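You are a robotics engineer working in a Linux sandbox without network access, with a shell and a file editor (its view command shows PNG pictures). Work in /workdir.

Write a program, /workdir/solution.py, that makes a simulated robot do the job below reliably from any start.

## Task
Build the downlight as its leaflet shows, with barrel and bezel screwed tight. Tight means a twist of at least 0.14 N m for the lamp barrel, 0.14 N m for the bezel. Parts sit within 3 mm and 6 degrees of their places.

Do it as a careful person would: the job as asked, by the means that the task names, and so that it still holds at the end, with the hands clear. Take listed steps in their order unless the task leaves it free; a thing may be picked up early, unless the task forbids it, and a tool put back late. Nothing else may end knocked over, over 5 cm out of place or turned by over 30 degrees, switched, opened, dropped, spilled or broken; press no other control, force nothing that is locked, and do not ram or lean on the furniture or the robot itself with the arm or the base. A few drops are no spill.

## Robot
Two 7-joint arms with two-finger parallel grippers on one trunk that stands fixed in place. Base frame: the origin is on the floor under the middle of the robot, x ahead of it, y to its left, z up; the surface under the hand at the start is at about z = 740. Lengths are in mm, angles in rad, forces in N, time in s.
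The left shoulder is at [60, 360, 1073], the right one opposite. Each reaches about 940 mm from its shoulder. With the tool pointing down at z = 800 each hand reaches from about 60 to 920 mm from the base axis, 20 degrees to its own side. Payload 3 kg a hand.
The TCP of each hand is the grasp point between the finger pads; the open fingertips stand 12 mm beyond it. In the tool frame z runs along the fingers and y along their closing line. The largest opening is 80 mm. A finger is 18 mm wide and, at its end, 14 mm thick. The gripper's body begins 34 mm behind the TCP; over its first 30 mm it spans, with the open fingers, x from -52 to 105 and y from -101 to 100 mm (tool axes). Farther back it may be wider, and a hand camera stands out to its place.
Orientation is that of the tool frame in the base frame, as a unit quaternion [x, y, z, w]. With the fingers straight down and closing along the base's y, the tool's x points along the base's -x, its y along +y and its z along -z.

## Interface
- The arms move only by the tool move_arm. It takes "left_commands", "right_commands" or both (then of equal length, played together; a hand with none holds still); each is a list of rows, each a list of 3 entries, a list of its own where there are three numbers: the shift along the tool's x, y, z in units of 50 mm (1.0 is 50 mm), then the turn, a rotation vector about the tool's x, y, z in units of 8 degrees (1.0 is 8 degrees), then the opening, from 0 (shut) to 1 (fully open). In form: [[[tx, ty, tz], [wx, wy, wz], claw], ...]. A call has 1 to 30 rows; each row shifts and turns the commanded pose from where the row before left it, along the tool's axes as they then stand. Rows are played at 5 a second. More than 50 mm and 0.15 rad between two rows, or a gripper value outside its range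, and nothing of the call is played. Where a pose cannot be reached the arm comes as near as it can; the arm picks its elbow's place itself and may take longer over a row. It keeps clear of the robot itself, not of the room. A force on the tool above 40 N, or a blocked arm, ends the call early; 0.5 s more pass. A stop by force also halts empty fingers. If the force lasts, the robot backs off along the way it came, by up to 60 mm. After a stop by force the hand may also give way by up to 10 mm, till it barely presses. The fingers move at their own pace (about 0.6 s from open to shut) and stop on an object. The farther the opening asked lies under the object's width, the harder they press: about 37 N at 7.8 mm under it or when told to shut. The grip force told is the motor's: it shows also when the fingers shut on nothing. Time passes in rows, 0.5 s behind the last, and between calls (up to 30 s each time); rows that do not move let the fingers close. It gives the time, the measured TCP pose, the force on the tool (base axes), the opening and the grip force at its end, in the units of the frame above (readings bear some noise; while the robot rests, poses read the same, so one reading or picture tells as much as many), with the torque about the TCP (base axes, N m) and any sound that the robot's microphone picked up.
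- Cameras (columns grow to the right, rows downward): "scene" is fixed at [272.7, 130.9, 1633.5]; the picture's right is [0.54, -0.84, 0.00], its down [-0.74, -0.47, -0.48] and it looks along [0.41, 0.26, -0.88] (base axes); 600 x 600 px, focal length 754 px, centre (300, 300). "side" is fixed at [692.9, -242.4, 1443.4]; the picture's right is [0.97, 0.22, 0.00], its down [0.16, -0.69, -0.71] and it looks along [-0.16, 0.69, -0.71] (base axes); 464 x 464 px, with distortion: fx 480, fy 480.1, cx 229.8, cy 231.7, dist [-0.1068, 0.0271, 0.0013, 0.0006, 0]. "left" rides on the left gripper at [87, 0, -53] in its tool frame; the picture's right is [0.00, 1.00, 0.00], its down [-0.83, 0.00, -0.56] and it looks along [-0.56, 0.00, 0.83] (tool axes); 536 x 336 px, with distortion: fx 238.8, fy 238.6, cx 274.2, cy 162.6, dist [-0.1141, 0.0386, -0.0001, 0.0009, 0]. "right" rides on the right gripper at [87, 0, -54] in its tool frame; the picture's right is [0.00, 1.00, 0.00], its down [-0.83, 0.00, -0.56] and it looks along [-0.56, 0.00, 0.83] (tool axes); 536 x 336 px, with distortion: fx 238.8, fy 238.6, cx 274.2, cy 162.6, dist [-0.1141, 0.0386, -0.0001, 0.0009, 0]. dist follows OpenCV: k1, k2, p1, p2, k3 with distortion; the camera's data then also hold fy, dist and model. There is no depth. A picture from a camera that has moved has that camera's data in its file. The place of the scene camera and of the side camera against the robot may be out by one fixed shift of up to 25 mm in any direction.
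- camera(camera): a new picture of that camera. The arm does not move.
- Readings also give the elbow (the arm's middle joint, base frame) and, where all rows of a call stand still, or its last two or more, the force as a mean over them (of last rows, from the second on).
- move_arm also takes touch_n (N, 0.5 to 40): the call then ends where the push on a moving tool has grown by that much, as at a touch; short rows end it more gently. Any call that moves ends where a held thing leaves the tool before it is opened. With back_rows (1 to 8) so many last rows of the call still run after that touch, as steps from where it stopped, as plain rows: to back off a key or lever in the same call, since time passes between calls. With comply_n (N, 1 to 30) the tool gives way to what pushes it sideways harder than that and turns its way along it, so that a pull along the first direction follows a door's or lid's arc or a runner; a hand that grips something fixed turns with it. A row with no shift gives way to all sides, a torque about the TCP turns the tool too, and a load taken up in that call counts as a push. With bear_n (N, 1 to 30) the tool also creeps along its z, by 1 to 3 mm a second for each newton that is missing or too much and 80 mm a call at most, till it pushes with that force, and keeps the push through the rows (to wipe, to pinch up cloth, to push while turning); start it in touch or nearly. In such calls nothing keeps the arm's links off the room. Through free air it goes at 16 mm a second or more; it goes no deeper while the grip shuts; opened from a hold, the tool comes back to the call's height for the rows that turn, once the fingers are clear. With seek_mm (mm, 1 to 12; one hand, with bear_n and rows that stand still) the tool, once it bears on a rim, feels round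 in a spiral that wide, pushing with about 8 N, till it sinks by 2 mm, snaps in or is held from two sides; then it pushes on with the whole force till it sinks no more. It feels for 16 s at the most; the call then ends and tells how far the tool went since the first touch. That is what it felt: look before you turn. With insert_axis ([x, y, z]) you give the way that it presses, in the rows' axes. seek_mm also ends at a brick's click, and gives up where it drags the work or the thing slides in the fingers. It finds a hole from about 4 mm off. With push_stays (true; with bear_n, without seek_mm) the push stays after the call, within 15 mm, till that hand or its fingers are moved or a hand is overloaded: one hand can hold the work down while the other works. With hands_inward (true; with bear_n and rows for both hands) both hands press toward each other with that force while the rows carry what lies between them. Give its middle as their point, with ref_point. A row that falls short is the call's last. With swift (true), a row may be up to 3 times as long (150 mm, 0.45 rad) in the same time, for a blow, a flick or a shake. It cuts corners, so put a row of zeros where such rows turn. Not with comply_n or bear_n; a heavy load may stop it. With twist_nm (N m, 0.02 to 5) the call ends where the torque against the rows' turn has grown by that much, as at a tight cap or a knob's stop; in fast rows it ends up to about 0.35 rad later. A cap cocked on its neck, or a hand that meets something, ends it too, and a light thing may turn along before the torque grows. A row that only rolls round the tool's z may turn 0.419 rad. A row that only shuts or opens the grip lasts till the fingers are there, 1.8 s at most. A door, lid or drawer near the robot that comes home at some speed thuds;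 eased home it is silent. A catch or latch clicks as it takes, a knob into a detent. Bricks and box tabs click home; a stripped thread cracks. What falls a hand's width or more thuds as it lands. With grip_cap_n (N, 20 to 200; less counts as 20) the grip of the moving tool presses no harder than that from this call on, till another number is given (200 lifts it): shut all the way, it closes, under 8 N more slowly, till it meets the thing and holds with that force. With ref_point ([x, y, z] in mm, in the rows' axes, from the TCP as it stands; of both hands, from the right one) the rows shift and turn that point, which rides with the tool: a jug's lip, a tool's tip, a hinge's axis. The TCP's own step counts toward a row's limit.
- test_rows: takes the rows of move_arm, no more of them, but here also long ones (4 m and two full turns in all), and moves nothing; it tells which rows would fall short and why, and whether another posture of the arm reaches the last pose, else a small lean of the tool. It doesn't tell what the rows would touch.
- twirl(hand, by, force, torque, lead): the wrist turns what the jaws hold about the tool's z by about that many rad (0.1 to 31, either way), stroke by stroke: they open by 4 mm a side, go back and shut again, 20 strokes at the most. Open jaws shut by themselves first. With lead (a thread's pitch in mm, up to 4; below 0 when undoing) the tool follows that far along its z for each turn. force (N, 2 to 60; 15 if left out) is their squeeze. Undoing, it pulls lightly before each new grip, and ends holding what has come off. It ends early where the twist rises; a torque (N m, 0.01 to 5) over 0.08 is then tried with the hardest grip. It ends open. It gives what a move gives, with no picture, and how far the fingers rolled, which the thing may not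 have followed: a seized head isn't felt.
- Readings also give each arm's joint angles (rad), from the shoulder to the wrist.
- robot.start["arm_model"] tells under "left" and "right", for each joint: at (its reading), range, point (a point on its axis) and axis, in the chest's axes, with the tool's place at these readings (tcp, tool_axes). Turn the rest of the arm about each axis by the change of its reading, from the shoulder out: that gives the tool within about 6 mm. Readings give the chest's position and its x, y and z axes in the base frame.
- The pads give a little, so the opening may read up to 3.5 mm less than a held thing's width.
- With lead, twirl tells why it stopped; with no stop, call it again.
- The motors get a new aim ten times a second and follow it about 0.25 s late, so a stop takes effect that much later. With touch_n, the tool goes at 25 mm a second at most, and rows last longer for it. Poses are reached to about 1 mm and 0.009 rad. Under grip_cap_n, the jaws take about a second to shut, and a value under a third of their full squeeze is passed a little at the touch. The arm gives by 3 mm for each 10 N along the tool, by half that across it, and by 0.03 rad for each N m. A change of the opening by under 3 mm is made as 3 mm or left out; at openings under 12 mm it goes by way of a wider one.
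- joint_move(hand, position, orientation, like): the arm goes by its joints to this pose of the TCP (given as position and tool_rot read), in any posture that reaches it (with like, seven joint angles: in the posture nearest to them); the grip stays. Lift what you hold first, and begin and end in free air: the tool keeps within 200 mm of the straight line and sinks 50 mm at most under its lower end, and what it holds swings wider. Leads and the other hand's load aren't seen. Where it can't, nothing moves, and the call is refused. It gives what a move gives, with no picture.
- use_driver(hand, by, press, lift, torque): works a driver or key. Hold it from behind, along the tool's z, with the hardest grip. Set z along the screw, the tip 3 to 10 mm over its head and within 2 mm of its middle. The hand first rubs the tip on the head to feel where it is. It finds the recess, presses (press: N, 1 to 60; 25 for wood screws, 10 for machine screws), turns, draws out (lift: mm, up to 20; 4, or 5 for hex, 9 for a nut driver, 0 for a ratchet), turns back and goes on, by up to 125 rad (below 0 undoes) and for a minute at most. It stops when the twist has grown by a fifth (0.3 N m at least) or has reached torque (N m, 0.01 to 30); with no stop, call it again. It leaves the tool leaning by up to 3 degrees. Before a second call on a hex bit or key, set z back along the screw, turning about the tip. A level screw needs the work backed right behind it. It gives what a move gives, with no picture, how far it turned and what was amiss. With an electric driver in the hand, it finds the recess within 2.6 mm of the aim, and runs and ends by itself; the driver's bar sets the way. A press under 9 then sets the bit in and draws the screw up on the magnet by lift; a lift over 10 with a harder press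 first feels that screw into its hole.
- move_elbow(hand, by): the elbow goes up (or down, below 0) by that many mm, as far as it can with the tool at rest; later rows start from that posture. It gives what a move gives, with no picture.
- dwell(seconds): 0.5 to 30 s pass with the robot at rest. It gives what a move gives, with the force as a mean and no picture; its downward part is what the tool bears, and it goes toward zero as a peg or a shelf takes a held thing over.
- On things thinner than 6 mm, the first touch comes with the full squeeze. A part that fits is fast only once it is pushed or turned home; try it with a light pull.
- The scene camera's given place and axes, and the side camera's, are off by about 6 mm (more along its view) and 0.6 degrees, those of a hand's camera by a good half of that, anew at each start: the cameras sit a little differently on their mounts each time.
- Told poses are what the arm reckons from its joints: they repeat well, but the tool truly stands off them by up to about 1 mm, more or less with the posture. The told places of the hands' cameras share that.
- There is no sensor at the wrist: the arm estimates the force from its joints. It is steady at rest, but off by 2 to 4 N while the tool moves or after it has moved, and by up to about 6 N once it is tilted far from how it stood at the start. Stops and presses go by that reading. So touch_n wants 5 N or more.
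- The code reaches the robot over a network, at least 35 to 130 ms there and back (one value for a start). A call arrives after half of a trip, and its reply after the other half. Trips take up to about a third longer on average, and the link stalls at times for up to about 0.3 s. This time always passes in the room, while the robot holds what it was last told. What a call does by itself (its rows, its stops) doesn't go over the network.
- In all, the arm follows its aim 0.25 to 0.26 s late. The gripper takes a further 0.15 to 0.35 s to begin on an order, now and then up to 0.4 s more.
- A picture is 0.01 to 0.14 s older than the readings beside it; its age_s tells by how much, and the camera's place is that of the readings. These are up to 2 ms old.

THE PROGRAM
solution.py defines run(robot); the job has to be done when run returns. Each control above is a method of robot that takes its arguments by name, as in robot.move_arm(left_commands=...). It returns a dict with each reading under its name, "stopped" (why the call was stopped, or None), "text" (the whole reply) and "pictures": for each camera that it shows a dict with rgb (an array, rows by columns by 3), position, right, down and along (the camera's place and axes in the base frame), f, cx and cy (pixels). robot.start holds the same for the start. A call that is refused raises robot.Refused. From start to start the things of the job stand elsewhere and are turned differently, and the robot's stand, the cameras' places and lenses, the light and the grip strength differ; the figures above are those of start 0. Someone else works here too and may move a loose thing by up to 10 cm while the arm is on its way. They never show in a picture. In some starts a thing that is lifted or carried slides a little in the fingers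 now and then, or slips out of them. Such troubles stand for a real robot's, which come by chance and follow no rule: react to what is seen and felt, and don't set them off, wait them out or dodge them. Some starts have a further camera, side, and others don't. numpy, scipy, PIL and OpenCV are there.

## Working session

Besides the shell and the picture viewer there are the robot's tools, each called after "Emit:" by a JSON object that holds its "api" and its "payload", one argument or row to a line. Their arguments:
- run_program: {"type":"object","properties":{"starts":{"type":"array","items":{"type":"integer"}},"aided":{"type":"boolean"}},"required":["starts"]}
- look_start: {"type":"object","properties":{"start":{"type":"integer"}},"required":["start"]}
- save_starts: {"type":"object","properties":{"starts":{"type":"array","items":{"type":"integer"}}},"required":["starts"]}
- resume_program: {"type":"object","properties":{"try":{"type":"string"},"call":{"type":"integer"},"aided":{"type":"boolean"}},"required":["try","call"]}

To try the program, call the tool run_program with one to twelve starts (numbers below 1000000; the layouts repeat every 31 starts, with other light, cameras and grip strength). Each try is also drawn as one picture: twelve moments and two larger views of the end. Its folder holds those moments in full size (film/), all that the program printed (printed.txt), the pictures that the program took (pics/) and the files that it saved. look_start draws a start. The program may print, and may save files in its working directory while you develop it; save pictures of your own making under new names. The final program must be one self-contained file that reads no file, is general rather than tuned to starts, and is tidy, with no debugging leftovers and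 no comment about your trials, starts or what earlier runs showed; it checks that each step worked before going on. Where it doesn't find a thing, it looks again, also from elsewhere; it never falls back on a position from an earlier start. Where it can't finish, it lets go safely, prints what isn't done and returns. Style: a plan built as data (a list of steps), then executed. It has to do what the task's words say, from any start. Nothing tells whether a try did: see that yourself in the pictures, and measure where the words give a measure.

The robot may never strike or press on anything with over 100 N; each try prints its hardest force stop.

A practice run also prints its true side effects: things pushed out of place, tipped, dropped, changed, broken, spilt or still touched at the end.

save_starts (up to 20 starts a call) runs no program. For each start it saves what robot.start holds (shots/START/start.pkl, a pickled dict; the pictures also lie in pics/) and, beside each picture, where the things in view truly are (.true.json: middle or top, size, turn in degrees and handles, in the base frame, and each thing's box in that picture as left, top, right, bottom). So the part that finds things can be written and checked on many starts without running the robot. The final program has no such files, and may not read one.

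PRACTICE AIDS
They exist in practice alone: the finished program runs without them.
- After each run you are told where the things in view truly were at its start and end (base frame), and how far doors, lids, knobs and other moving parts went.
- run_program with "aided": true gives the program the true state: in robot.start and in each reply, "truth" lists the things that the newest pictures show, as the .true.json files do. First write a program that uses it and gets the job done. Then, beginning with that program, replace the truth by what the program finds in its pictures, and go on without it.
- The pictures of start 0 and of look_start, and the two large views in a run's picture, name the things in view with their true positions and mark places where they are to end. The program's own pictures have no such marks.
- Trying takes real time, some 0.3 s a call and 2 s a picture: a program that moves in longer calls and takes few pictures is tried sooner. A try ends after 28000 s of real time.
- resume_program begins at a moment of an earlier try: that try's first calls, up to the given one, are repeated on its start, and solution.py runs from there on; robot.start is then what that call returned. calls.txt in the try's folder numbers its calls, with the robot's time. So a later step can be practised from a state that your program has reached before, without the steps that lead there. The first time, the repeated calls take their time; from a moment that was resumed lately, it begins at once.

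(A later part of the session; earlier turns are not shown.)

```bash
cd /workdir && cat src/h_job.py
```

```text
# ---------------------------------------------------------------- where things are


class Scout:
    """Keeps track of the loose parts and of the lamp, which is the heat sink with all that is on it."""

    def __init__(self, hand):
        self.hand, self.pilot, self.eye = hand, Pilot(hand), Eye(hand)
        self.room = self.pilot.room
        self.places = {}                         # of the parts on the table
        self.to_fit = [*CLIPS, *(part for part in ROUND if part is not SINK)]
        self.lamp, self.crown = Place(np.zeros(3)), SINK
        self.filled = []                         # the sides of the heat sink that have their clip
        self.views, self.groups = [], []         # of the last survey
        self.calibrated = False

    def explore(self):
        """Finds the bounds of the table and everything on it."""
        self.hand.park_other()
        views = []
        for station, pitch in (([602, 300, 1047], -34), ([680, 300, 1047], -12)):
            self.pilot.travel(station, [0, pitch, -0.5])
            views.append(self.eye.look())
        self.room.chart(views, self.eye.table)
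        views += self.overview(CORNERS)
        self.room.chart(views, self.eye.table)
        self.survey(views)
        self.room.chart(self.views, self.eye.table)
        print("room", self.room.wall, self.room.back, self.room.front)  #DBG

    def overview(self, spots):
        views = []
        for back, wall, yaw in spots:
            def station(yaw, pitch):
                return [[self.room.back - back, self.room.wall - wall, TABLE + 300] - attitude(yaw, pitch) @ CAMERA]

            for posture in self.pilot.postures(station, [yaw, yaw / 2, 0], [-25], 80, near=yaw)[:1]:
                self.pilot.travel(*station(*posture[:2]), posture)
                views.append(self.eye.look())
        return views

    def survey(self, views=()):
        """Finds the lamp and all loose parts, looking again from elsewhere if one is missing."""
        views = list(views) or self.overview(CORNERS)
        try:
            self.pick_out(views)
        except Lost as trouble:
            print("   again:", trouble)  #DBG
            self.pick_out(views + self.overview(SIDES))

    def pick_out(self, views):
        eye, room, held = self.eye, self.room, self.hand.hold and self.hand.hold.part
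        ends = eye.search_paddles(views, room, PADDLE_HEIGHT) if self.filled else []
        tops = {}
        if len(self.filled) == 2:
            if len(ends) < 2:
                raise Lost("the lamp is not to be seen")
            pair = min(combinations(ends, 2), key=lambda two: abs(apart(*two) - 2 * PADDLE_REACH))
            self.lamp.top = at_height(np.mean(pair, 0), self.crown.top)
        taken = [self.lamp.top] if len(self.filled) == 2 else []
        for part in ROUND:
            if part is not held and (part in self.to_fit or part is SINK and not taken):
                tops[part] = eye.search(views, part, room, [*taken, *tops.values()])
                if tops[part] is None:
                    raise Lost(f"the {part.name} is not to be seen")
        self.views, self.groups = views, [(top, eye.sightings(views, part, top, 15)) for part, top in tops.items()]
        adjusted = adjust(self.groups, None if self.calibrated else eye.mount) if tops else []
        self.places = {part: Place(at_height(top, part.top)) for part, top in zip(tops, adjusted)}
        if SINK in tops:
            self.lamp.top = self.places.pop(SINK).top
        self.follow_paddles(ends, 12)
        clips = [clip for clip in CLIPS if clip in self.to_fit and clip is not held]
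        found = [paddle for paddle in eye.search_paddles(views, room, CLIPS[0].top)
                 if all(apart(paddle, self.pocket(side)) > 25 for side in self.filled)] if clips else []
        if len(found) < len(clips):
            raise Lost("a clip is not to be seen")
        for clip, paddle in zip(clips, found):
            place = self.places[clip] = Place(paddle, clip_yaw(views, paddle, eye.table))
            room.posts["holder"] = np.array([(*(paddle - k * heading(place.yaw))[:2], 26, 16) for k in range(5, 90, 21)])
        self.mark()
        print("survey", {part.name: (place.top, place.yaw) for part, place in self.places.items()}, self.lamp)  #DBG

    def follow_paddles(self, ends, slack):
        """Takes the lamp's yaw from the paddles that belong to it. Returns how far it has turned clockwise."""
        lamp = self.lamp
        ends = [end for end in ends if abs(apart(end, lamp.top) - PADDLE_REACH) < slack]
        if not ends:
            return 0.0
        period = 360 / len(self.filled)
        turn = np.mean([wrap(lamp.yaw + self.filled[0] - bearing(end - lamp.top) - 60, period) + 60 for end in ends])
        lamp.yaw -= turn
        return turn

    def calibrate(self):
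        """Looks at one part from three sides to learn how the camera sits on the hand."""
        def stations(yaw, _):
            return [top + 90 * UP + 40 * heading(yaw), top + 60 * UP]

        choices = []
        for part in (SINK, LED, LENS, BEZEL):
            top = self.places.get(part, self.lamp).top
            postures = [posture for yaw in (-95, 0, 95)
                        for posture in self.pilot.postures(stations, yaw + YAWS[9:16], [0, -15], 80, near=yaw)[:1]]
            choices.append((part, top, postures))
            if len(postures) == 3:
                break
        part, top, postures = max(choices, key=lambda choice: len(choice[2]))
        views = []
        for posture in postures:
            for station in stations(*posture[:2]):
                self.pilot.travel(station, posture)
                views.append(self.eye.look())
        self.eye.align(self.views + views)
        sightings = self.eye.sightings(views, part, top, 15)
        top = adjust([(top, 3 * sightings), *self.groups], self.eye.mount)[0]
        print("mount", part.name, self.eye.mount, self.eye.shift, len(views), np.array([np.linalg.norm(view.project(top) - pixel) for view, pixel in sightings]))  #DBG
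        if sum(np.linalg.norm(view.project(top) - pixel) < 1.5 for view, pixel in sightings) < 4:
            raise Lost(f"the {part.name} is not where it was")
        self.calibrated = True
        self.pick_out(self.views)

    def pocket(self, side):
        """Where the paddle of the clip on this side of the heat sink belongs."""
        return at_height(self.lamp.top + PADDLE_REACH * heading(self.lamp.yaw + side), PADDLE_HEIGHT)

    def mark(self):
        """Tells the room where the parts are."""
        for part in (*ROUND, *CLIPS):
            self.room.posts.pop(part, None)
        for part, place in self.places.items():
            self.room.posts[part] = np.array([(*place.top[:2], part.radius, max(part.top, 23 * (part in CLIPS)))])
        arms = [(*(self.lamp.top + k * heading(self.lamp.yaw + side))[:2], 14, 33) for side in self.filled for k in (36, 55)]
        self.room.posts["lamp"] = np.array([(*self.lamp.top[:2], 32, max(46, self.crown.top)), *arms])

    def find_lamp(self, yaw):
        """Measures where the lamp stands and how it is turned."""
        hand, lamp = self.hand, self.lamp

        def stations(yaw, _=0):
            steep = lamp.top + 100 * UP + 45 * heading(yaw)
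            return [steep] if hand.hold and self.crown is not SINK else [steep, lamp.top + 75 * UP]

        posture = self.pilot.best(stations, yaw + YAWS[6:19], [0, 15], hand.opening, near=yaw)
        views = []
        for station in stations(posture[0]):
            self.pilot.travel(station, posture)
            views.append(self.eye.look())
        top = self.eye.locate(views, self.crown, lamp.top)
        if top is None:
            raise Lost("the lamp is not where it was")
        print("   lamp", top, top - lamp.top)  #DBG
        lamp.top = at_height(top, self.crown.top)
        if self.crown is SINK and not hand.hold:
            lamp.yaw = pockets_yaw(views, top, lamp.yaw + np.arange(-12, 13, 4) if self.filled else range(0, 180, 4))
            print("   yaw", round(lamp.yaw, 1))  #DBG
        self.mark()
        return views

    def across(self):
        """The hand's yaw, near its present one, for looking at the lamp across the line of its pockets."""
        return wrap(self.lamp.yaw + 90 - self.hand.yaw / 2, 180) + self.hand.yaw / 2

    def watch(self, posture):
        """Looks at the lamp from above. Returns how far it has turned clockwise since the last look."""
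        lamp = self.lamp
        self.pilot.travel(lamp.top + 85 * UP + 30 * heading(posture[0]), posture, ("lamp",))
        view = self.eye.look()
        top = self.eye.locate([view], self.crown, lamp.top)
        if top is None:
            raise Lost("the lamp is not where it was")
        print("   moved", top - lamp.top)  #DBG
        lamp.top = at_height(top, self.crown.top)
        turn = self.follow_paddles(paddles(view, grid(top, 85, 0.5, PADDLE_HEIGHT), self.eye.table), 6)
        print("   turned", round(turn, 1))  #DBG
        return turn


# ---------------------------------------------------------------- the job

@dataclass(frozen=True)
class Fit:
    """How a part is held and how it goes on. Heights are those of its foot above the table."""
    part: Part
    grip: float           # the TCP above the foot
    width: float          # between the pads
    rim: float            # where it would be caught if it were off its place
    seat: float           # where it comes to rest
    crown: Part = None    # what the top of the lamp then looks like
    key: float = 0        # the turn after which it fits again, 0 for any


def crown(name, top, edge, *rims):
    return Part(name, 32, top, edge, rims)


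SINK_FIT = Fit(SINK, 45.5, 39, 0, 0, SINK, 180)
CLIP_FITS = [Fit(clip, 24, 14.2, 18.7, 8.8, SINK, 360) for clip in CLIPS]
LED_FIT = Fit(LED, 13.5, 32.9, 46, 40, crown("lamp with LED", 47.5, LED.edge, 17, 6.5), 180)
BARREL_FIT = Fit(BARREL, 24, 47.7, 40, 36.5, crown("lamp with barrel", 70.5, BARREL.edge, 20.5, 22.5))
REFLECTOR_FIT = Fit(REFLECTOR, 26, 38.9, 66, 53, crown("lamp with reflector", 70, Edge((drum(20, 0, -3.5),), 1), 18, 20))
LENS_FIT = Fit(LENS, 16, 38.5, 70, 67.3, crown("lamp with lens", 79, Edge((drum(20, 0, -9),)), 20))
BEZEL_FIT = Fit(BEZEL, 23, 59.2, 65, 65, crown("lamp with bezel", 85.8, Edge((drum(29.8, 0),)), 17, 30))
PITCHES = (0, -10, 10, -20, 20, -30, 30)
CORNERS = ((120, 170, -60), (120, 400, 60), (310, 400, 60), (310, 170, -60))
SIDES = ((200, 150, -90), (210, 290, 0), (200, 480, 90))
# Where to try next when a part is caught: mm forward, mm sideways.
FEEL = 0.9 * block(range(-3, 4), range(-2, 3), [0])
LIGHT_PUSH, FIRM_PUSH, TIGHT = 11, 25, 0.18
TRIES = 5


def dip(pitch):
    """How much lower the fingers' lowest corner is when they are pitched."""
    return max(0.0, 12 * np.cos(np.radians(pitch)) + 9 * abs(np.sin(np.radians(pitch))) - 12)


class Builder(Scout):
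    def __init__(self, robot):
        super().__init__(Hand(robot))
        self.creep = np.zeros(3)
        self.blocked = []   # yaws at which the hand met something on its way down to the part in question

    def persist(self, action, arguments):
        """Does a step, looking the table over and starting anew whenever something is lost."""
        for attempt in range(TRIES):
            try:
                if attempt:
                    self.rise()
                    self.survey()
                return action(self, *arguments)
            except Lost as trouble:
                reason = trouble
                print("LOST", trouble)  #DBG
        raise Failed(reason)

    def rise(self):
        hand = self.hand
        hand.glide(at_height(hand.aim, max(hand.aim[2] - TABLE, 150)))
        if not hand.hold:
            hand.jaws(80)

    # ------------------------------------------------------------ picking up and putting on

    def goal(self, fit, side):
        return self.pocket(side) if fit.part in CLIPS else self.lamp.top

    def placings(self, fit, pitch, twist, near):
        """The side of the lamp and the posture for putting on a part that is turned by twist against the hand."""
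        sides = [side for side in (0, 180) if side not in self.filled] if fit.part in CLIPS else [0]
        for side in sides:
            yaws = [yaw for yaw in wrap(self.lamp.yaw + side - twist, fit.key) + fit.key * np.arange(-1, 2)
                    if abs(yaw) < 200] if fit.key else YAWS

            def stations(yaw, pitch):
                return [at_height(self.goal(fit, side), fit.seat + fit.grip + rise) for rise in (0, 90)]

            for posture in self.pilot.postures(stations, yaws, [pitch], fit.width + 10, ("lamp", fit.part), near)[:1]:
                return side, posture

    def take(self, fit, place):
        """Picks a loose part up."""
        hand, part = self.hand, fit.part
        opening, spared = min(80, fit.width + 18), (part, "holder") if part in CLIPS else (part,)

        def stations(yaw, pitch):
            return [place.top + (rise + 1.7 * max(pitch, 0)) * UP for rise in (105, 45)] + [at_height(place.top, fit.grip + dip(pitch))]

        yaws = wrap(place.yaw, 180) + np.array([-180, 0, 180]) if part in CLIPS else YAWS
        yaws = [yaw for yaw in yaws if all(abs(wrap(yaw - other)) > 40 for other in self.blocked)]
        for posture in self.pilot.postures(stations, yaws, PITCHES, opening, spared):
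            if self.placings(fit, posture[1], place.yaw - posture[0], 0):
                break
        else:
            raise Failed(f"the {part.name} is out of reach")
        print("take", part.name, posture)  #DBG
        hand.jaws(opening)
        self.pilot.travel(stations(*posture[:2])[0], posture)
        views = []
        for k, span in enumerate((15, 5)):
            if k:
                hand.glide(stations(*posture[:2])[k])
            views.append(self.eye.look())
            top = self.eye.locate(views[-1:], part, place.top, span)
            if top is None:
                raise Lost(f"the {part.name} is not where it was")
            print("   seen", turned(top - place.top, -hand.yaw))  #DBG
            place.top = at_height(top, part.top)
        if part is SINK:
            place.yaw = pockets_yaw(views, top, range(0, 180, 4))
        if part is LED:
            place.yaw = holes_yaw(views[1], top)
        if part in CLIPS:
            place.yaw = clip_yaw(views, top, self.eye.table)
        yaw = hand.yaw + (wrap(place.yaw - hand.yaw, 180) if part in CLIPS else 0)
        hand.glide(hand.aim * [0, 0, 1] + place.top * [1, 1, 0], yaw=yaw)
        if not hand.glide(stations(*posture[:2])[2] - (hand.position - hand.aim), touch_n=10):
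            self.blocked.append(hand.yaw)
            raise Lost(f"something is in the way to the {part.name}")
        hand.jaws(0)
        print("   grip", hand.position - at_height(place.top, 0), hand.width)  #DBG
        if abs(hand.width - fit.width) > 2.5:
            hand.jaws(opening)
            raise Lost(f"the {part.name} is not between the fingers")
        foot = at_height(place.top, 0) - hand.position
        if part in CLIPS:
            solid = turned(block((-34, 14), (-11, 11), (-3, 26)), place.yaw)
            xs, ys = np.arange(-18, 18, 0.4), np.arange(-4.8, 5, 0.4)
        else:
            solid = drum(part.radius + 2, -8, part.top + 2)
            xs, ys = np.arange(-1, 1, 0.02) * (fit.width / 2 + 3), np.arange(-1, 1, 0.04) * fit.width / 4
        face = place.top + turned(block(xs, ys, [0]), hand.yaw).reshape(len(xs), -1, 3)
        hand.hold = Hold(part, hand.width, place.yaw - hand.yaw, hand.pitch, turned(foot, -hand.yaw) * [1, 0, 1],
                         (foot + solid) @ hand.tool, self.eye.look(), face)
        self.blocked = []
        hand.glide(hand.aim + 20 * UP, step=10)
        hand.glide(hand.aim + 100 * UP)
        del self.places[part]
        self.mark()

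    def slid(self):
        """How far the held part has slid down in the fingers since it was gripped."""
        hold = self.hand.hold
        return slide(hold.view, self.eye.look(), hold.face, paddle_pattern if hold.part in CLIPS else edge_pattern)

    def lower(self, target, depth):
        """Steps down through target till the hand is held up. Returns how far under target it got."""
        hand = self.hand
        hand.glide(target + 4 * UP, touch_n=8)
        lag = hand.position - hand.aim
        for down in np.arange(-2.2, depth + 6.5, 1.2):
            hand.glide(target - down * UP - lag)
            print("      ", round(down, 1), hand.position - target, hand.force)  #DBG
            if hand.position[2] - target[2] + down > 1.2:
                break
        reached = target[2] - hand.position[2]
        hand.glide(hand.position - lag + 0.3 * UP)
        return reached

    def let_go(self):
        hand = self.hand
        width, hand.hold = hand.hold.width, None
        hand.jaws(width + 12)
        hand.glide(hand.aim + 60 * UP)

    def site_margin(self, points, yaw):
        spared = ("lamp", SINK)
        margin = self.room.elbow_room(points, 50, spared + ("holder",))
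        for name, posts in self.room.posts.items():
            if name not in spared and len(posts):
                ends = [points + k * heading(yaw) for k in (-PADDLE_REACH, 0, PADDLE_REACH)]
                for end, reach in zip(ends, (28, 40, 28)):
                    margin = np.minimum(margin, (apart(end[:, None], posts) - posts[:, 2] - reach).min(1))
        return margin

    def make_room(self):
        """Moves the heat sink to a free place unless it has one."""
        hand, lamp = self.hand, self.lamp
        points = grid((self.room.back - 230, self.room.wall - 290), 250, 10, SINK.top).reshape(-1, 3)
        yaws = (90, 60, 120, 30, 150, 0)
        merit = np.array([self.site_margin(points, yaw).clip(None, 20) - abs(yaw - 90) / 20 - apart(points, lamp.top) / 50 for yaw in yaws])
        k, best = np.unravel_index(merit.argmax(), merit.shape)
        enough = min(0, self.site_margin(points[[best]], yaws[k])[0] - 10)
        print("site", [self.site_margin(lamp.top[None], yaw)[0].round() for yaw in yaws], points[best], yaws[k], merit.max())  #DBG
        if not hand.hold and max(self.site_margin(lamp.top[None], yaw)[0] for yaw in yaws) >= enough:
            self.find_lamp(0)
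            if self.site_margin(lamp.top[None], lamp.yaw)[0] >= enough:
                return self.find_lamp(self.across())
        self.places[SINK], lamp.top, lamp.yaw = Place(lamp.top, lamp.yaw), points[best], yaws[k]
        self.mark()
        if not hand.hold:
            self.take(SINK_FIT, self.places[SINK])
        hold = hand.hold
        side, posture = self.placings(SINK_FIT, hold.pitch, hold.twist, hand.yaw) or self.placings(replace(SINK_FIT, key=0), hold.pitch, 0, hand.yaw)
        target = at_height(lamp.top, 0) - turned(hold.offset, posture[0])
        self.pilot.travel(target + 100 * UP, posture, ("lamp",))
        hand.glide(target + 25 * UP)
        self.lower(target + self.slid() * UP, 0)
        self.let_go()
        self.find_lamp(self.across())

    def put_on(self, fit):
        hand = self.hand
        if not hand.hold:
            self.take(fit, self.places[fit.part])
        hold = hand.hold
        self.find_lamp(self.placings(fit, hold.pitch, hold.twist, hand.yaw)[1][0])
        side, posture = self.placings(fit, hold.pitch, hold.twist, hand.yaw)
        print("put", fit.part.name, side, posture, hold.offset, self.lamp)  #DBG
        target = at_height(self.goal(fit, side), fit.rim) - turned(hold.offset, posture[0])
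        self.pilot.travel(target + 25 * UP, posture, ("lamp", fit.part))
        depth, slid = fit.rim - fit.seat, self.slid()
        for step in sorted(FEEL, key=lambda step: np.hypot(step[0], step[1] * (2.5 if fit.part in CLIPS else 1.2)))[:19]:
            self.lower(target + turned(step, hand.yaw) + slid * UP, depth)
            slid = self.slid()
            short = depth - (target[2] + slid - hand.position[2]) - 0.3
            print("   feel", *step[:2].round(1), round(short, 1), "short")  #DBG
            if -np.clip(depth / 2, 2.2, 4) < short < np.clip(depth / 2, 1.3, 4):
                break
            hand.glide(hand.aim * [1, 1, 0] + (target[2] + slid + 5) * UP)
        else:
            raise Failed(f"the {fit.part.name} does not go on")
        self.let_go()
        self.to_fit.remove(fit.part)
        self.crown = fit.crown
        self.lamp.top = at_height(self.lamp.top, fit.crown.top)
        if fit.part in CLIPS:
            self.filled.append(side)
        try:
            views = self.find_lamp(self.across())
        except Lost:
            raise Failed("check after put on")
        for side in self.filled:  #DBG
            found = self.eye.locate(views, CLIPS[0], self.pocket(side), 12)  #DBG
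            print("   paddle", side, None if found is None else turned(found - self.pocket(side), -self.lamp.yaw - side))  #DBG

    # ------------------------------------------------------------ screwing

    def stroke(self, push, turns):
        """Presses the fingertips on the lamp's top and turns clockwise in steps. Returns the mean torque."""
        hand, touch = self.hand, self.lamp.top + TIP * UP
        hand.glide(touch + 15 * UP, touch + 3 * UP)
        lag, rest = hand.position - hand.aim, hand.force[2]
        depth, torques = 0.3 * push, []
        for turn in (0, 0, *turns):
            if not hand.glide(touch - lag + depth * (self.creep - UP), yaw=hand.yaw - turn, step=4):
                break
            print("      ", turn, round(depth, 1), hand.position - touch, hand.force, hand.torque)  #DBG
            pressing = hand.force[2] - rest
            if turn:
                torques.append(hand.torque)
                self.creep -= 0.5 * (hand.position - touch) * [1, 1, 0] / depth
            depth = np.clip(depth + 0.3 * (push - pressing), 2, 18)
        self.crown = replace(self.crown, top=hand.position[2] - TIP - TABLE + 0.3)
        self.lamp.top = at_height(self.lamp.top, self.crown.top)
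        hand.glide(hand.position - lag + UP, step=4)
        hand.glide(hand.aim + 30 * UP)
        return np.mean(torques)

    def screw(self, radius, seat):
        hand, lamp = self.hand, self.lamp
        hand.jaws(2 * radius - 14)

        def stations(yaw, _):
            return [lamp.top + TIP * UP, lamp.top + 85 * UP + 30 * heading(yaw)]

        posture = self.pilot.best(stations, YAWS, [0], hand.opening, ("lamp",), 60, (0, 60, 120))
        print("screw", posture)  #DBG
        self.watch(posture)
        for _ in range(20):
            torque = self.stroke(LIGHT_PUSH, [30] * (4 if self.crown.top > seat + 0.8 else 2))
            print("stroke", round(self.crown.top, 2), round(torque, 2))  #DBG
            if self.watch(posture) > 25 and self.crown.top < seat + 1.5:
                break
        else:
            raise Failed("it does not screw down")
        for push in (FIRM_PUSH, FIRM_PUSH + 3, FIRM_PUSH + 6):
            idle = []
            for _ in range(10):
                hand.glide(hand.aim, yaw=hand.yaw - 5)
                idle.append(hand.torque)
            self.pilot.travel(lamp.top + 40 * UP, posture, ("lamp",))
            twist = self.stroke(push, [5] * 10) - np.mean(idle)
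            turn = self.watch(posture)
            print("tighten", push, round(twist, 3), round(np.mean(idle), 3), round(turn), self.crown.top)  #DBG
            if twist > TIGHT:
                break
        self.mark()


PLAN = [
    ("look the table over", Builder.explore),
    ("calibrate the hand's camera", Builder.calibrate),
    ("give the heat sink room", Builder.make_room),
    ("put the first clip in", Builder.put_on, CLIP_FITS[0]),
    ("put the second clip in", Builder.put_on, CLIP_FITS[1]),
    ("set the LED module on its pins", Builder.put_on, LED_FIT),
    ("set the barrel on", Builder.put_on, BARREL_FIT),
    ("screw the barrel tight", Builder.screw, 21.4, 66),
    ("put the reflector in", Builder.put_on, REFLECTOR_FIT),
    ("lay the lens on", Builder.put_on, LENS_FIT),
    ("set the bezel on", Builder.put_on, BEZEL_FIT),
    ("screw the bezel tight", Builder.screw, 25, 81.3),
]


def run(robot):
    builder = Builder(robot)
    for number, (words, action, *arguments) in enumerate(PLAN):
        print("==", words)  #DBG
        try:
            builder.persist(action, arguments)
        except (Failed, robot.Refused) as trouble:
            print(f"Stopped: {trouble}. Not done: {words}.")
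            builder.eye.look()  #DBG
            return
```

```bash
cd /workdir && cat src/e_view.py src/f_find.py src/g_eye.py; cat ed.py replay.py sm2.sh data.py exp_drop.py t35.py; ls runs | tail -50
```

```text
class View:
    """A picture of the hand's camera.

    mount holds how that camera is off its told place: a shift (mm) and a turn (0.01 rad) along its own axes."""

    def __init__(self, picture, opening, mount):
        self.mount = mount
        self.place = np.array(picture["position"], float)
        self.axes = Rotation.from_matrix(np.array([picture[key] for key in ("right", "down", "along")]).T).as_matrix()
        self.focal = np.array([picture["f"], picture.get("fy", picture["f"])])
        self.centre = np.array([picture["cx"], picture["cy"]])
        self.distortion = picture.get("dist", np.zeros(5))
        self.rgb = picture["rgb"].astype(np.float32)
        red, green, blue = np.log(cv2.GaussianBlur(self.rgb, (0, 0), 0.6) + 6).transpose(2, 0, 1)
        self.tones = np.dstack([(red + green + blue) / 3, red - blue, green - (red + blue) / 2])
        self.clear = np.ones(red.shape, np.float32)
        self.clear[[0, -1]] = self.clear[:, [0, -1]] = 0
        for side in (-1, 1):
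            for low, high in ((0, 1), (1, 2), (2, 3)):
                self.hide([(x, side * (opening / 2 + y), z) for z, *ys in FINGER_OUTLINE[[low, high]] for y in ys
                           for x in (-12, 12)])

    def hide(self, corners):
        """Marks what a solid with these corners in the tool frame covers."""
        pixels = self.pixels((np.array(corners, float) - CAMERA) @ CAMERA_AXES)
        cv2.fillConvexPoly(self.clear, cv2.convexHull(pixels.round().astype(np.int32)), 0)

    def pixels(self, seen):
        depth = np.maximum(seen[..., 2], 0.55 * np.hypot(seen[..., 0], seen[..., 1]) + 1e-6)
        x, y = seen[..., 0] / depth, seen[..., 1] / depth
        k1, k2, p1, p2, k3 = self.distortion
        r = x * x + y * y
        gain = 1 + r * (k1 + r * (k2 + r * k3))
        bent = [x * gain + 2 * p1 * x * y + p2 * (r + 2 * x * x), y * gain + p1 * (r + 2 * y * y) + 2 * p2 * x * y]
        return np.stack(bent, -1) * self.focal + self.centre

    def project(self, points):
        seen = (points - self.place) @ self.axes - self.mount[:3]
        return self.pixels(seen @ cv2.Rodrigues(self.mount[3:] / 100)[0])

    def sample(self, image, pixels, smooth=cv2.INTER_LINEAR):
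        return cv2.remap(image, pixels.astype(np.float32), None, smooth)

    def at(self, points):
        """Lightness, warmth and greenness at a grid of points, and where they can be seen."""
        pixels = self.project(points)
        return self.sample(self.tones, pixels), self.sample(self.clear, pixels) > 0.99


def grid(centre, span, pitch, height):
    steps = np.arange(-span, span + pitch / 2, pitch)
    x, y = np.meshgrid(centre[0] + steps, centre[1] + steps, indexing="ij")
    return np.dstack([x, y, np.full_like(x, TABLE + height)])


def likeness(view, part, points, table):
    """How well the part's top fits round each point of a level grid: near 1 where it stands, NaN where unseen."""
    pitch = points[1, 0, 0] - points[0, 0, 0]
    tones, seen = view.at(points)
    steps = np.arange(-int(34 / pitch), int(34 / pitch) + 1) * pitch
    x, y = np.meshgrid(steps, steps, indexing="ij")
    radius, angle = np.hypot(x, y), np.arctan2(y, x)

    def mean(image, weight, sign=1.0):
        return cv2.filter2D(image, -1, (sign * weight / weight.sum()).astype(np.float32))

    down, across = (cv2.Sobel(tones, -1, *way) / (8 * pitch) for way in ((0, 1), (1, 0)))
    energy = (down ** 2 + across ** 2).sum(-1) + 0.02 ** 2
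    rims = sum(np.exp(-(radius - rim) ** 2 / 2) for rim in part.rims)
    score = (mean(seen * (down ** 2 - across ** 2).sum(-1) / energy, rims, np.cos(2 * angle))
             + mean(seen * 2 * (down * across).sum(-1) / energy, rims, np.sin(2 * angle)))
    if part.rings and seen.any():
        light = np.where(seen, tones[..., 0], np.median(tones[seen, 0]))
        light -= cv2.medianBlur((light * 45).astype(np.uint8), int(50 / pitch) * 2 + 1) / np.float32(45)
        for (inner, outer), *limits in part.rings:
            ring = (radius >= inner) & (radius <= outer)
            for image, (low, high), weight in zip((light, tones[..., 1] - table[1]), limits, (2, 5)):
                value = mean(image, ring)
                score -= weight * np.abs(value - value.clip(low, high))
    slope = apart(points, view.place) / (view.place[2] - points[..., 2])
    return np.where((mean(seen.astype(np.float32), rims) > 0.9) & (slope < 1.2), score, np.nan)


def silhouette(view, corners):
    """Points along the outline of a convex solid, and which way is outward there in the picture."""
    pixels = view.project(corners)
    first = cv2.convexHull(pixels.astype(np.float32), returnPoints=False)[:, 0]
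    second = np.roll(first, -1)
    side = pixels[second] - pixels[first]
    length = np.linalg.norm(side, axis=1)
    along = np.arange(0.5, length.sum(), 1.5)
    k = np.searchsorted(length.cumsum(), along)
    back = (length.cumsum()[k] - along) / length[k]
    points = corners[second[k]] + back[:, None] * (corners[first[k]] - corners[second[k]])
    return points, side[k, ::-1] * [1, -1] / length[k, None]


def steepest(view, edge, pixels, outward, reach):
    """Where the picture changes most across an outline, and how much (0 where no edge is seen)."""
    steps = np.arange(-reach - 0.5, reach + 0.6, 0.25)
    line = pixels[:, None] + steps[:, None] * outward[:, None]
    colour = view.sample(view.rgb, line, cv2.INTER_CUBIC)
    change = 4 * ndimage.gaussian_filter1d(colour, 2, axis=1, order=1)[:, 2:-2]
    rise = edge.contrast * change.mean(-1) if edge.contrast else np.sqrt((change ** 2).mean(-1))
    peak = rise.argmax(1).clip(1, rise.shape[1] - 2)
    before, best, after = (rise[np.arange(len(peak)), peak + k] for k in (-1, 0, 1))
    offset = steps[peak + 2] + (0.125 * (before - after) / np.minimum(before - 2 * best + after, -1e-6)).clip(-1, 1)
    good = (best > 2.5) & (best >= np.maximum(before, after)) & (view.sample(view.clear, line).min(1) > 0.99)
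    return pixels + offset[:, None] * outward, best * good


def sight(view, edge, top, yaw=0.0):
    """Fits an outline from this first guess. Returns its top's centre, its yaw and the share of it that fits."""
    for reach in (3.0, 2.0, 1.5):
        points, outward = map(np.concatenate, zip(*(silhouette(view, top + turned(solid, yaw)) for solid in edge.solids)))
        if edge.cover is not None:
            hull = cv2.convexHull(view.project(top + edge.cover).astype(np.float32))
            bare = [cv2.pointPolygonTest(hull, pixel, True) < -1 for pixel in view.project(points).tolist()]
            points, outward = points[bare], outward[bare]
        if len(points) < 12:
            return top, yaw, 0.0
        found, strength = steepest(view, edge, view.project(points), outward, reach)
        weight = np.sqrt(strength.clip(0, 15) / 15)

        def misses(change):
            moved = view.project(top + np.r_[change[:2], 0] + turned(points - top, change[2]))
            return np.r_[(((moved - found) * outward).sum(1) + change[3]) * weight, change / edge.slack]

        fit = least_squares(misses, np.zeros(4), loss="cauchy", f_scale=0.25)
        top, yaw = top + np.r_[fit.x[:2], 0], yaw + fit.x[2]
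    return top, yaw, np.mean((strength > 0) & (np.abs(fit.fun[:-4]) < 0.5))


def adjust(groups, mount=None):
    """Places things from where they were sighted, and the camera on its mount too if that is given.

    A group is a thing's expected top and its sightings, each a view and a pixel."""
    tops = np.array([top for top, _ in groups])

    def misses(values):
        shifts, prior = values[:tops.size].reshape(-1, 3), []
        if mount is not None:
            mount[:] = values[tops.size:]
            prior = mount / [15, 15, 15, 2, 2, 2]
        seen = [view.project(top) - pixel for top, (_, sightings) in zip(tops + shifts, groups)
                for view, pixel in sightings]
        return np.r_[np.ravel(seen), 0.25 * shifts[:, 2], prior]

    first = np.r_[np.zeros(tops.size), [] if mount is None else mount]
    fit = least_squares(misses, first, loss="soft_l1", f_scale=0.4)
    misses(fit.x)
    return tops + fit.x[:tops.size].reshape(-1, 3)


def paddles(view, points, table):
    """The middles of the orange paddles that are wholly seen on a level grid."""
    tones, seen = view.at(points)
    _, warm, green = (tones - table).transpose(2, 0, 1)
    labels, count = ndimage.label(seen & (warm / 2 - green > 0.42) & (warm / 2 + green > 0.1))
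    cut = labels[ndimage.binary_dilation(~seen, iterations=2, border_value=1)]
    cell = (points[1, 0, 0] - points[0, 0, 0]) ** 2
    patches = [points[labels == label] for label in range(1, count + 1) if label not in cut]
    return [patch.mean(0) for patch in patches if 180 < len(patch) * cell < 650]


def clip_yaw(views, paddle, table):
    """Which way a paddle points: away from the brown holder."""
    yaws = np.arange(-180, 180, 1.0)
    plate = block(np.arange(-102, 9, 3), np.arange(-21, 22, 3), [0])
    points = at_height(paddle, 5) + np.array([turned(plate, yaw) for yaw in yaws])
    score = np.zeros(len(yaws))
    for view in views:
        tones, seen = view.at(points)
        score += (seen * ((tones[..., 1] - table[1]).clip(0.1, 0.3) - 0.15)).sum(1)
    return yaws[ndimage.gaussian_filter1d(score, 2, mode="wrap").argmax()]


def holes_yaw(view, top):
    """The line through the LED module's two dark holes."""
    angles = np.arange(0, 360, 2)
    tones, _ = view.at(top + np.multiply.outer([11, 12, 13], [heading(angle) for angle in angles]))
    light = tones[..., 0].mean(0)
    dark = (np.median(light) - light - 0.08).clip(0)
    return np.angle((dark ** 2 * np.exp(2j * np.radians(angles))).sum(), deg=True) / 2


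def pockets_yaw(views, top, guesses):
    """The line through the heat sink's two pockets."""
    yaws, shares = np.array([sight(view, POCKETS, top, guess)[1:] for view in views for guess in guesses]).T
    votes = (np.abs(wrap(yaws[:, None] - yaws, 180)) < 2) * shares ** 6 + 1e-12
    best = votes.sum(1).argmax()
    return yaws[best] + np.average(wrap(yaws - yaws[best], 180), weights=votes[best])




def edge_pattern(tones):
    """The directions of the edges in a patch, whatever their strength and sign."""
    down, across = (cv2.Sobel(tones, -1, *way) / 8 for way in ((0, 1), (1, 0)))
    energy = (down ** 2 + across ** 2).sum(-1) + 0.015 ** 2
    pattern = np.array([(down ** 2 - across ** 2).sum(-1), 2 * (down * across).sum(-1)]) / energy
    return pattern - pattern.mean((1, 2), keepdims=True)


def paddle_pattern(tones):
    """Where a strip turns orange and where it stops being so."""
    orange = (tones[..., 1] / 2 - tones[..., 2]).mean(1)
    level = np.median(orange[len(orange) // 2 - 10:len(orange) // 2 + 10])
    return ndimage.gaussian_filter1d(orange.clip(0.65 * level, 0.95 * level), 1.5, order=1)


def slide(before, now, face, pattern):
    """How far a held part has slid down between two pictures. face is a grid over its top in the first one."""
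    first = pattern(before.sample(before.tones, before.project(face)))
    drops = np.arange(-2, 14, 0.2)
    score = np.array([(first * pattern(now.sample(now.tones, before.project(face - drop * UP)))).sum() for drop in drops])
    print("    slide", round(drops[score.argmax()], 1), round(score.max() / (first ** 2).sum(), 2), round(score[abs(drops - drops[score.argmax()]) > 1.5].max() / score.max(), 2))  #DBG
    return drops[score.argmax()]
@dataclass
class Place:
    """Where the centre of a part's top is, and how the part is turned."""
    top: np.ndarray
    yaw: float = 0.0


class Eye:
    """Takes pictures with the hand's camera and finds parts in them."""

    def __init__(self, hand):
        self.hand = hand
        self.mount = np.zeros(6)
        self.shift = np.zeros(3)
        self.table = None

    def look(self):
        view = View(self.hand.robot.camera(camera="left")["pictures"]["left"], self.hand.width, self.mount)
        view.tcp, view.place = self.hand.position, view.place - self.shift
        if self.hand.hold:
            view.hide(self.hand.hold.corners)
        if self.table is None:
            tones, seen = view.at(grid((580, 320), 100, 4, 0))
            self.table = np.median(tones[seen], 0)
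        return view

    def align(self, views):
        """Takes out the fixed shift between the told places of the camera and of the TCP."""
        terms = np.concatenate([np.c_[view.axes, np.eye(3)] for view in views] + [[0.3 * np.eye(6)[5]]])
        levers = np.concatenate([view.place - view.tcp for view in views] + [[0]])
        shift = np.linalg.lstsq(terms, levers, rcond=None)[0][3:]
        self.shift = self.shift + shift
        for view in views:
            view.place = view.place - shift

    def sightings(self, views, part, guess, span):
        """Each view that shows the part within span of the guess, with the pixel of its top's centre."""
        points = grid(guess, span + 52, 1.5, guess[2] - TABLE)
        found = []
        for view in views:
            score = np.nan_to_num(likeness(view, part, points, self.table), nan=-1) * (apart(points, guess) < span)
            if score.max() > 0.35:
                top, _, share = sight(view, part.edge, points.reshape(-1, 3)[score.argmax()])
                if share > 0.4:
                    found.append((view, view.project(top)))
            print("     sight", part.name, round(score.max(), 2), (round(share, 2), top) if score.max() > .35 else None)  #DBG
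        return found

    def locate(self, views, part, guess, span=15):
        """The centre of the part's top near the guess, or None."""
        if part in CLIPS:
            points = grid(guess, span + 20, 0.4, guess[2] - TABLE)
            found = [(view, view.project(paddle)) for view in views for paddle in paddles(view, points, self.table)
                     if apart(paddle, guess) < span]
        else:
            found = self.sightings(views, part, guess, span)
        return adjust([(guess, found)])[0] if found else None

    def search(self, views, part, room, taken):
        """Where on the table the views agree best on the part, away from the taken places, or None."""
        points = grid((room.back - 230, room.wall - 290), 350, 1.5, part.top)
        scores = np.array([likeness(view, part, points, self.table) for view in views])
        seen = np.isfinite(scores)
        peaks = ndimage.maximum_filter(np.nan_to_num(scores, nan=-9), (1, 9, 9))
        agreed = ndimage.uniform_filter((peaks * seen).sum(0) / (seen.sum(0) + 0.3), 5) * room.on_table(points)
        for place in taken:
            agreed[apart(points, place) < 35] = 0
        print("   search", part.name, round(agreed.max(), 2), points.reshape(-1, 3)[agreed.argmax()])  #DBG
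        return points.reshape(-1, 3)[agreed.argmax()] if agreed.max() > 0.4 else None

    def search_paddles(self, views, room, height):
        """The paddles on the table, taking them to be at this height."""
        points = grid((room.back - 230, room.wall - 290), 350, 1.5, height)
        found = np.array([paddle for view in views for paddle in paddles(view, points, self.table)
                          if room.on_table(paddle)]).reshape(-1, 3)
        agreed = []
        while len(found):
            near = apart(found, found[0]) < 25
            agreed.append(found[near].mean(0))
            found = found[~near]
        return agreed


def sub(p,old,new,cnt=1):
    p='/workdir/src/'+p; s=open(p).read(); assert old in s,(p,old); open(p,'w').write(s.replace(old,new,cnt))
def between(p,a,b,new):
    p='/workdir/src/'+p; s=open(p).read(); i=s.index(a); j=s.index(b,i) if b else len(s); open(p,'w').write(s[:i]+new+s[j:])
# replays a run offline with its own solution.py (or the present src with fresh=True); returns the namespace
import pickle,sys,os,builtins,numpy as np
from data import loadrun
class End(Exception): pass
class Fake:
    class Refused(Exception): pass
    def __init__(s,run,upto):
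        s.start,s.calls=pickle.load(open(f'/workdir/runs/{run}/calls.pkl','rb')); s.pics=iter(loadrun(run)); s.n=0; s.upto=upto
    def __getattr__(s,name):
        def call(**k):
            if s.n>=min(len(s.calls),s.upto) or s.calls[s.n][0]!=name: raise End(f'call {s.n} {name}')
            r=dict(s.calls[s.n][2],text=''); s.n+=1
            if name=='camera': s.entry=next(s.pics); r['pictures']={k['camera']:s.entry['pic']}
            return r
        return call
def replay(run,upto=1e9,fresh=False,quiet=True):
    import glob
    src=''.join(open(f).read() for f in sorted(glob.glob('/workdir/src/[a-z]_*.py'))) if fresh else open(f'/workdir/runs/{run}/solution.py').read().split('\nimport pickle, time')[0]
    N={'__name__':'__main__'}; exec(compile(src,'sol','exec'),N)
    if quiet: N['print']=lambda *a:None
    b=N['Builder'](Fake(run,upto)); N['Builder_']=N['Builder']; N['Builder']=lambda r:b
    try: N['run'](b.hand.robot)
    except End as e: builtins.print('end',e)
    N['b']=b; np.set_printoptions(precision=2,suppress=True,linewidth=200); return N
#!/bin/bash
# short summary of a run
echo "#### $1"
grep -v '^     sight\|search\|^       \|^survey\|^     pic\|seen\|paddle\|yaw [-0-9.]*$\|grip\|  lamp\|moved\|turned\|^==' runs/$1/out.txt | sed 's/Place(top=array//; s/  */ /g' | awk '/^ feel/{printf "{%s,%s:%s}", $2,$3,$4; next} /^ slide/{ if ($2>0.9||$2<-0.9||$3<0.3) printf "<s%s %s>", $2,$3; next} /^stroke/{printf "%s ", $2; next} /^put/{printf "put "; next} /^take/{printf "\n%s ", $0; next} /^tighten/{printf "T%s:%s/%s ", $2,$3,$5; next} /^screw/{printf "\n%s ", $0; next} {print substr($0,1,170)}'; echo
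import pickle,glob,cv2,numpy as np
def loadrun(d):
    L=pickle.load(open(f"/workdir/runs/{d}/log.pkl","rb"))
    for e in L: e["pic"]["rgb"]=cv2.imdecode(e["pic"]["rgb"],1)
    return L
def load(k):
    f=sorted(glob.glob(f'/workdir/runs/02[12]_start{k}/log.pkl'))[-1]; L=pickle.load(open(f,'rb'))
    for e in L['log']: e['pic']['rgb']=cv2.imdecode(e['pic']['rgb'],1)
    return L
def bgr(e): return e['pic']['rgb'][:,:,::-1].copy()


def _drop(self, k):
    hand = self.hand
    fit = CLIP_FITS[k]
    top = self.places[fit.part].top.copy()
    self.placings = lambda *a: True
    try:
        self.take(fit, self.places[fit.part])
        if k: hand.glide(hand.aim + [-60, -40, -30])
        top = hand.position.copy()
        hand.hold = None
        hand.jaws(60)
    except Lost as e:
        print("LOST", e)
    hand.jaws(80)
    top = at_height(top, 10)
    for yaw in (-70, 0, 70):
        def stations(yaw, _):
            return [top + 110 * UP + 35 * heading(yaw)]
        for posture in self.pilot.postures(stations, yaw + YAWS[9:16], [0, -15], 80, near=yaw)[:1]:
            self.pilot.travel(stations(*posture[:2])[0], posture)
            self.eye.look()
            print("DROP", k, [(t['centre'], t['yaw'], t['tilt'], t['foot_top_z']) for t in _log[-1]['truth'] if 'spring' in t['name']])


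PLAN = PLAN[:2] + [("a", _drop, 0), ("b", _drop, 1)]
from vlib import *
out=[];lab=[]
for run in sys.argv[1:]:
    L=loadrun(run); seen={}
    print(run,[l.strip()[:80] for l in open(f'runs/{run}/out.txt') if 'LOST' in l or 'STOP' in l])
    for i,e in enumerate(L):
        if i<12 or e['opening']<70: continue
        v=View(e['pic'],80,np.zeros(6))
        for t in e['truth']:
            if t['name']=='spring clip' and (t['tilt']>2) :
                c=np.array(t['centre']); key=tuple(c); px=v.project(c)
                if 45<px[0]<490 and 45<px[1]<290 and v.clear[int(px[1]),int(px[0])] and seen.get(key,0)<2:
                    if key not in seen: print('  ',i,c,t['yaw'],t['tilt'],t['foot_top_z'])
                    seen[key]=seen.get(key,0)+1
                    u,w=px.astype(int); out.append(bgr(e)[w-45:w+45,u-45:u+45]); lab.append(f"{run[-2:]}:{i} t{t['tilt']}")
mont(out,5,'pics/m.png',3,lab)
015_start2
016_start2
017_start2
018_start2
019_start0
019_start8
020_start0
020_start8
021_start0
021_start1
021_start2
021_start3
022_start10
022_start11
022_start12
022_start13
022_start14
022_start15
022_start4
022_start5
022_start6
022_start7
022_start8
022_start9
023_start2
024_start0
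024_start2
025_start0
025_start1
025_start2
025_start3
026_start0
026_start3
026_start4
026_start5
026_start6
026_start7
027_start10
027_start11
027_start12
027_start3
027_start4
027_start7
027_start8
027_start9
028_start3
028_start4
028_start5
028_start7
028_start8
```

View /workdir/start0/pics/000_scene.png

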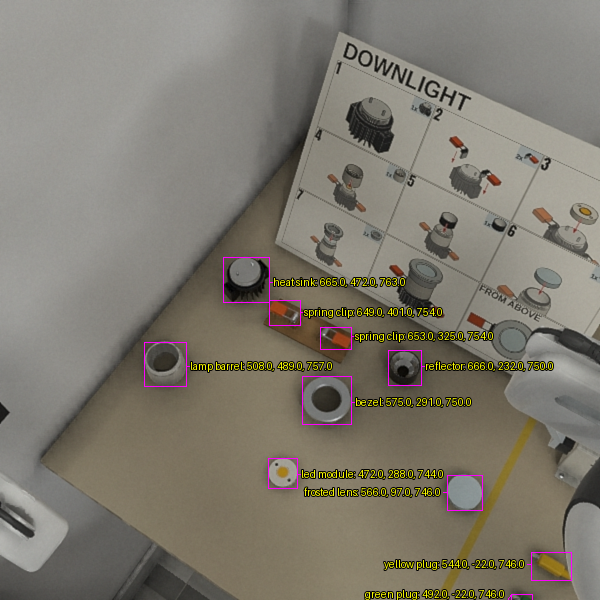

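```bash
cd /workdir && for r in 026_start0 026_start4 026_start5 026_start6 026_start7 027_start10 027_start11 027_start12 027_start4 027_start7 027_start8; do echo "## $r"; grep -A400 'put the first clip' runs/$r/out.txt | sed '/set the LED/,$d' | grep '^take\|^put\|feel\|paddle\|grip' | sed 's/Place(top=array//; s/  */ /g' | awk '/^ feel/{printf "{%s,%s:%s}", $2,$3,$4; next} /^take/{printf "\n"} {printf "%s | ", substr($0,1,110)}'; echo; done
```

```text
## 026_start0

take first clip [92. 0. -0.5] |  grip [-0.07 0.82 23.7 ] 14.1 | put first clip 0 [59.52 0. -0.5 ] [ -0.82 -0. -23.7 ] ([446.7 , 372.79, 780. ]), yaw=59.51913355009705) | {0.0,0.0:10.2} paddle 0 [ 0.1 0.68 -1.16] | 
take second clip [-87. 0. -0.5] |  grip [ 0.46 0.23 23.1 ] 14.1 | put second clip 180 [-120.39 0. -0.5 ] [ 0.2 -0. -23.1] ([446.85, 374.37, 780. ]), yaw=59.61151973892936) | {0.0,0.0:9.6} paddle 0 [ 0.42 0.92 -2.44] |  paddle 180 [ 0.37 0.62 -1.87] | 
## 026_start4

take first clip [-90. 0. -0.5] |  grip [-0.15 -0.04 23.5 ] 14.2 | put first clip 0 [89.81 0. -0.5 ] [ -0.04 0. -23.5 ] ([394.27, 221.69, 780. ]), yaw=89.8050364306441) | {0.0,0.0:6.4}{-0.9,0.0:6.5}{0.9,0.0:5.5}{-1.8,0.0:5.4}{1.8,0.0:5.4}{0.0,-0.9:5.5}{0.0,0.9:5.5}{-0.9,-0.9:5.5}{-0.9,0.9:5.5}{0.9,-0.9:5.7}{0.9,0.9:5.8}{-2.7,0.0:5.6}{2.7,0.0:5.8}{-1.8,-0.9:5.7}{-1.8,0.9:5.6}{1.8,-0.9:5.7}{1.8,0.9:5.6}{-2.7,-0.9:5.9}{-2.7,0.9:5.8}
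## 026_start5

take first clip [77. 0. -0.5] |  grip [ 0.09 0.08 24.4 ] 14.1 | put first clip 0 [-90.5 0. -0.5] [ -0.1 0. -24.4] ([600.23, 73.31, 780. ]), yaw=89.50012814403205) | {0.0,0.0:10.1} paddle 0 [ 0.27 -0.65 -1.14] | 
take second clip [76. 0. -0.5] |  grip [ 0.2 -0.03 24.6 ] 14.1 | put second clip 180 [-90.38 0. -0.5 ] [ -0.01 0. -24.6 ] ([600.2 , 73.44, 780. ]), yaw=89.62293965426763) | {0.0,0.0:-0.3}{-0.9,0.0:-0.3}{0.9,0.0:9.9} paddle 0 [ 0.43 -0.82 -1.38] |  paddle 180 [ 0.38 -0.66 -1.24] | 
## 026_start6

take first clip [60. 0. -0.5] |  grip [-0.05 -0.53 24.8 ] 14.1 | put first clip 0 [-147.47 0. -0.5 ] [ 0.48 0. -24.8 ] ([658.82, 206.25, 780. ]), yaw=32.52709428404224) | {0.0,0.0:9.8} paddle 0 [ 0.02 0.74 -0.43] | 
take second clip [59. 0. -0.5] |  grip [-0.15 -0.01 24.3 ] 14.1 | put second clip 180 [-148.03 0. -0.5 ] [ 0.08 -0. -24.3 ] ([659.95, 206.9 , 780. ]), yaw=31.96840946874384) | {0.0,0.0:9.7} paddle 0 [ 0.05 -0.28 -0.54] |  paddle 180 [-0.12 -0.52 -0.22] | 
## 026_start7

take first clip [68. 0. -0.5] |  grip [-0.44 0.52 24.3 ] 14.0 | put first clip 0 [-95.27 0. -0.5 ] [ -0.3 -0. -24.3] ([512.36, 74.93, 780. ]), yaw=84.73282264405523) | {0.0,0.0:10.2} paddle 0 [ 0.39 -0.44 -2.07] | 
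take second clip [68. 10. -0.5] |  grip [ 0.27 0.19 25.9 ] 14.0 | put second clip 180 [-95.6 10. -0.5] [ -0.28 0. -25.9 ] ([512.36, 75.06, 780. ]), yaw=84.39763312302347) | {0.0,0.0:10.3} paddle 0 [-0.05 -0.49 -0.87] |  paddle 180 [-0.04 0.07 -0.79] | 
## 027_start10

take first clip [80. 0. -0.5] |  grip [-0.11 -0.25 24.1 ] 14.0 | put first clip 0 [-124.72 0. -0.5 ] [ 0.27 -0. -24.1 ] ([497.21, 58.27, 780. ]), yaw=55.284019230103546) | {0.0,0.0:-3.6} paddle 0 [ 0.24 -0.3 -1.56] | 
take second clip [79. 0. -0.5] |  grip [ 0.69 -0.3 23.7 ] 14.0 | put second clip 180 [-124.86 0. -0.5 ] [ 0.18 0. -23.7 ] ([497.78, 58.42, 780. ]), yaw=55.14473797746481) | {0.0,0.0:0.5} paddle 0 [-0.05 0.02 -1.03] |  paddle 180 [-0.17 0.46 -0.8 ] | 
## 027_start11

take first clip [64. 0. -0.5] |  grip [ 0.16 0.14 24.1 ] 14.2 | put first clip 0 [-12.33 0. -0.5 ] [ -0.2 0. -24.1] ([532.45, 61.06, 780. ]), yaw=167.67384785125736) | {0.0,0.0:0.3} paddle 0 [ 0.33 0.12 -1.9 ] | 
take second clip [64. 30. -0.9] |  grip [ 0.61 1.74 27.6 ] 14.2 | put second clip 180 [-12.02 30. -0.9 ] [ -1.83 -0. -27.6 ] ([530.56, 61.27, 780. ]), yaw=167.97646933487252) | {0.0,0.0:11.8}{-0.9,0.0:-0.4} paddle 0 [ 0.05 0.47 -1.02] |  paddle 180 [ 0.16 0.1 -1.68] | 
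## 027_start12

take first clip [-88. 0. -0.5] |  grip [ 0.13 0.22 23.5 ] 13.9 | put first clip 0 [-91.08 0. -0.5 ] [ 0.21 -0. -23.5 ] ([574.5 , 162.99, 780. ]), yaw=88.91776280215086) | {0.0,0.0:11.0}{-0.9,0.0:9.9}{0.9,0.0:9.9}{-1.8,0.0:9.9}{1.8,0.0:0.6} paddle 0 [ 0.27 0.22 -1.62] | 
take second clip [-86. 0. -0.5] |  grip [-0.37 0.16 24.6 ] 14.1 | put second clip 180 [-92.11 0. -0.5 ] [ 0.17 0. -24.6 ] ([574.86, 163.87, 780. ]), yaw=87.89451398939674) | {0.0,0.0:1.4} paddle 0 [ 0.32 -0.29 -2.17] |  paddle 180 [ 0.17 0.17 -1.75] | 
## 027_start4

take first clip [-90. 0. -0.5] |  grip [-0.13 0.01 23.8 ] 14.2 | put first clip 0 [89.71 0. -0.5 ] [ 0.01 0. -23.8 ] ([397.94, 231.71, 780. ]), yaw=89.71187817310495) | {0.0,0.0:1.6} paddle 0 [ 0.2 -0.32 -1.29] | 
take second clip [90. 0. -0.5] |  grip [-0.23 0.39 24. ] 14.2 | put second clip 180 [-90.4 0. -0.5] [ -0.39 -0. -24. ] ([397.81, 232.06, 780. ]), yaw=89.59605278587752) | {0.0,0.0:2.0} paddle 0 [ 0.16 -0.24 -1.3 ] |  paddle 180 [ 0.08 0.06 -0.92] | 
## 027_start7

take first clip [68. 0. -0.5] |  grip [-0.39 -0.15 23.3 ] 14.2 | put first clip 0 [-95.28 0. -0.5 ] [ 0.29 -0. -23.3 ] ([512.14, 75.05, 780. ]), yaw=84.71879191315796) | {0.0,0.0:10.4}{-0.9,0.0:9.4}{0.9,0.0:0.1} paddle 0 [ 0.12 -0.52 -0.63] | 
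take second clip [68. 10. -0.5] |  grip [ 0.15 1.01 25.7 ] 14.0 | put second clip 180 [-95.34 10. -0.5 ] [ -0.99 -0. -25.7 ] ([512.34, 75.21, 780. ]), yaw=84.65767265604606) | {0.0,0.0:11.2}{-0.9,0.0:11.3}{0.9,0.0:11.8}{-1.8,0.0:11.2}{1.8,0.0:11.0}{0.0,-0.9:11.3}{0.0,0.9:11.1}{-0.9,-0.9:1.5} paddle 0 [ 0.13 0.12 -0.88] |  paddle 180 [-0.09 0.84 -0.78] | 
## 027_start8

take first clip [-75. 0. -0.5] |  grip [ 0.4 0.29 23.8 ] 14.0 | put first clip 0 [-20.5 0. -0.5] [ 0.17 -0. -23.8 ] ([411.85, 2.77, 780. ]), yaw=159.4989562642043) | {0.0,0.0:-4.4}{-0.9,0.0:-5.7}{0.9,0.0:-5.9}{-1.8,0.0:-6.0}{1.8,0.0:-6.1}{0.0,-0.9:-5.6}{0.0,0.9:-5.8}{-0.9,-0.9:-5.9}{-0.9,0.9:-5.2}{0.9,-0.9:-4.2}{0.9,0.9:-5.6}{-2.7,0.0:-5.7}{2.7,0.0:-5.8}{-1.8,-0.9:-6.6}{-1.8,0.9:-5.6}{1.8,-0.9:-6.3}{1.8,0.9:-4.3}{-2.7,-0.9:-5.5}{-2.7,0.9:-6.0}
```

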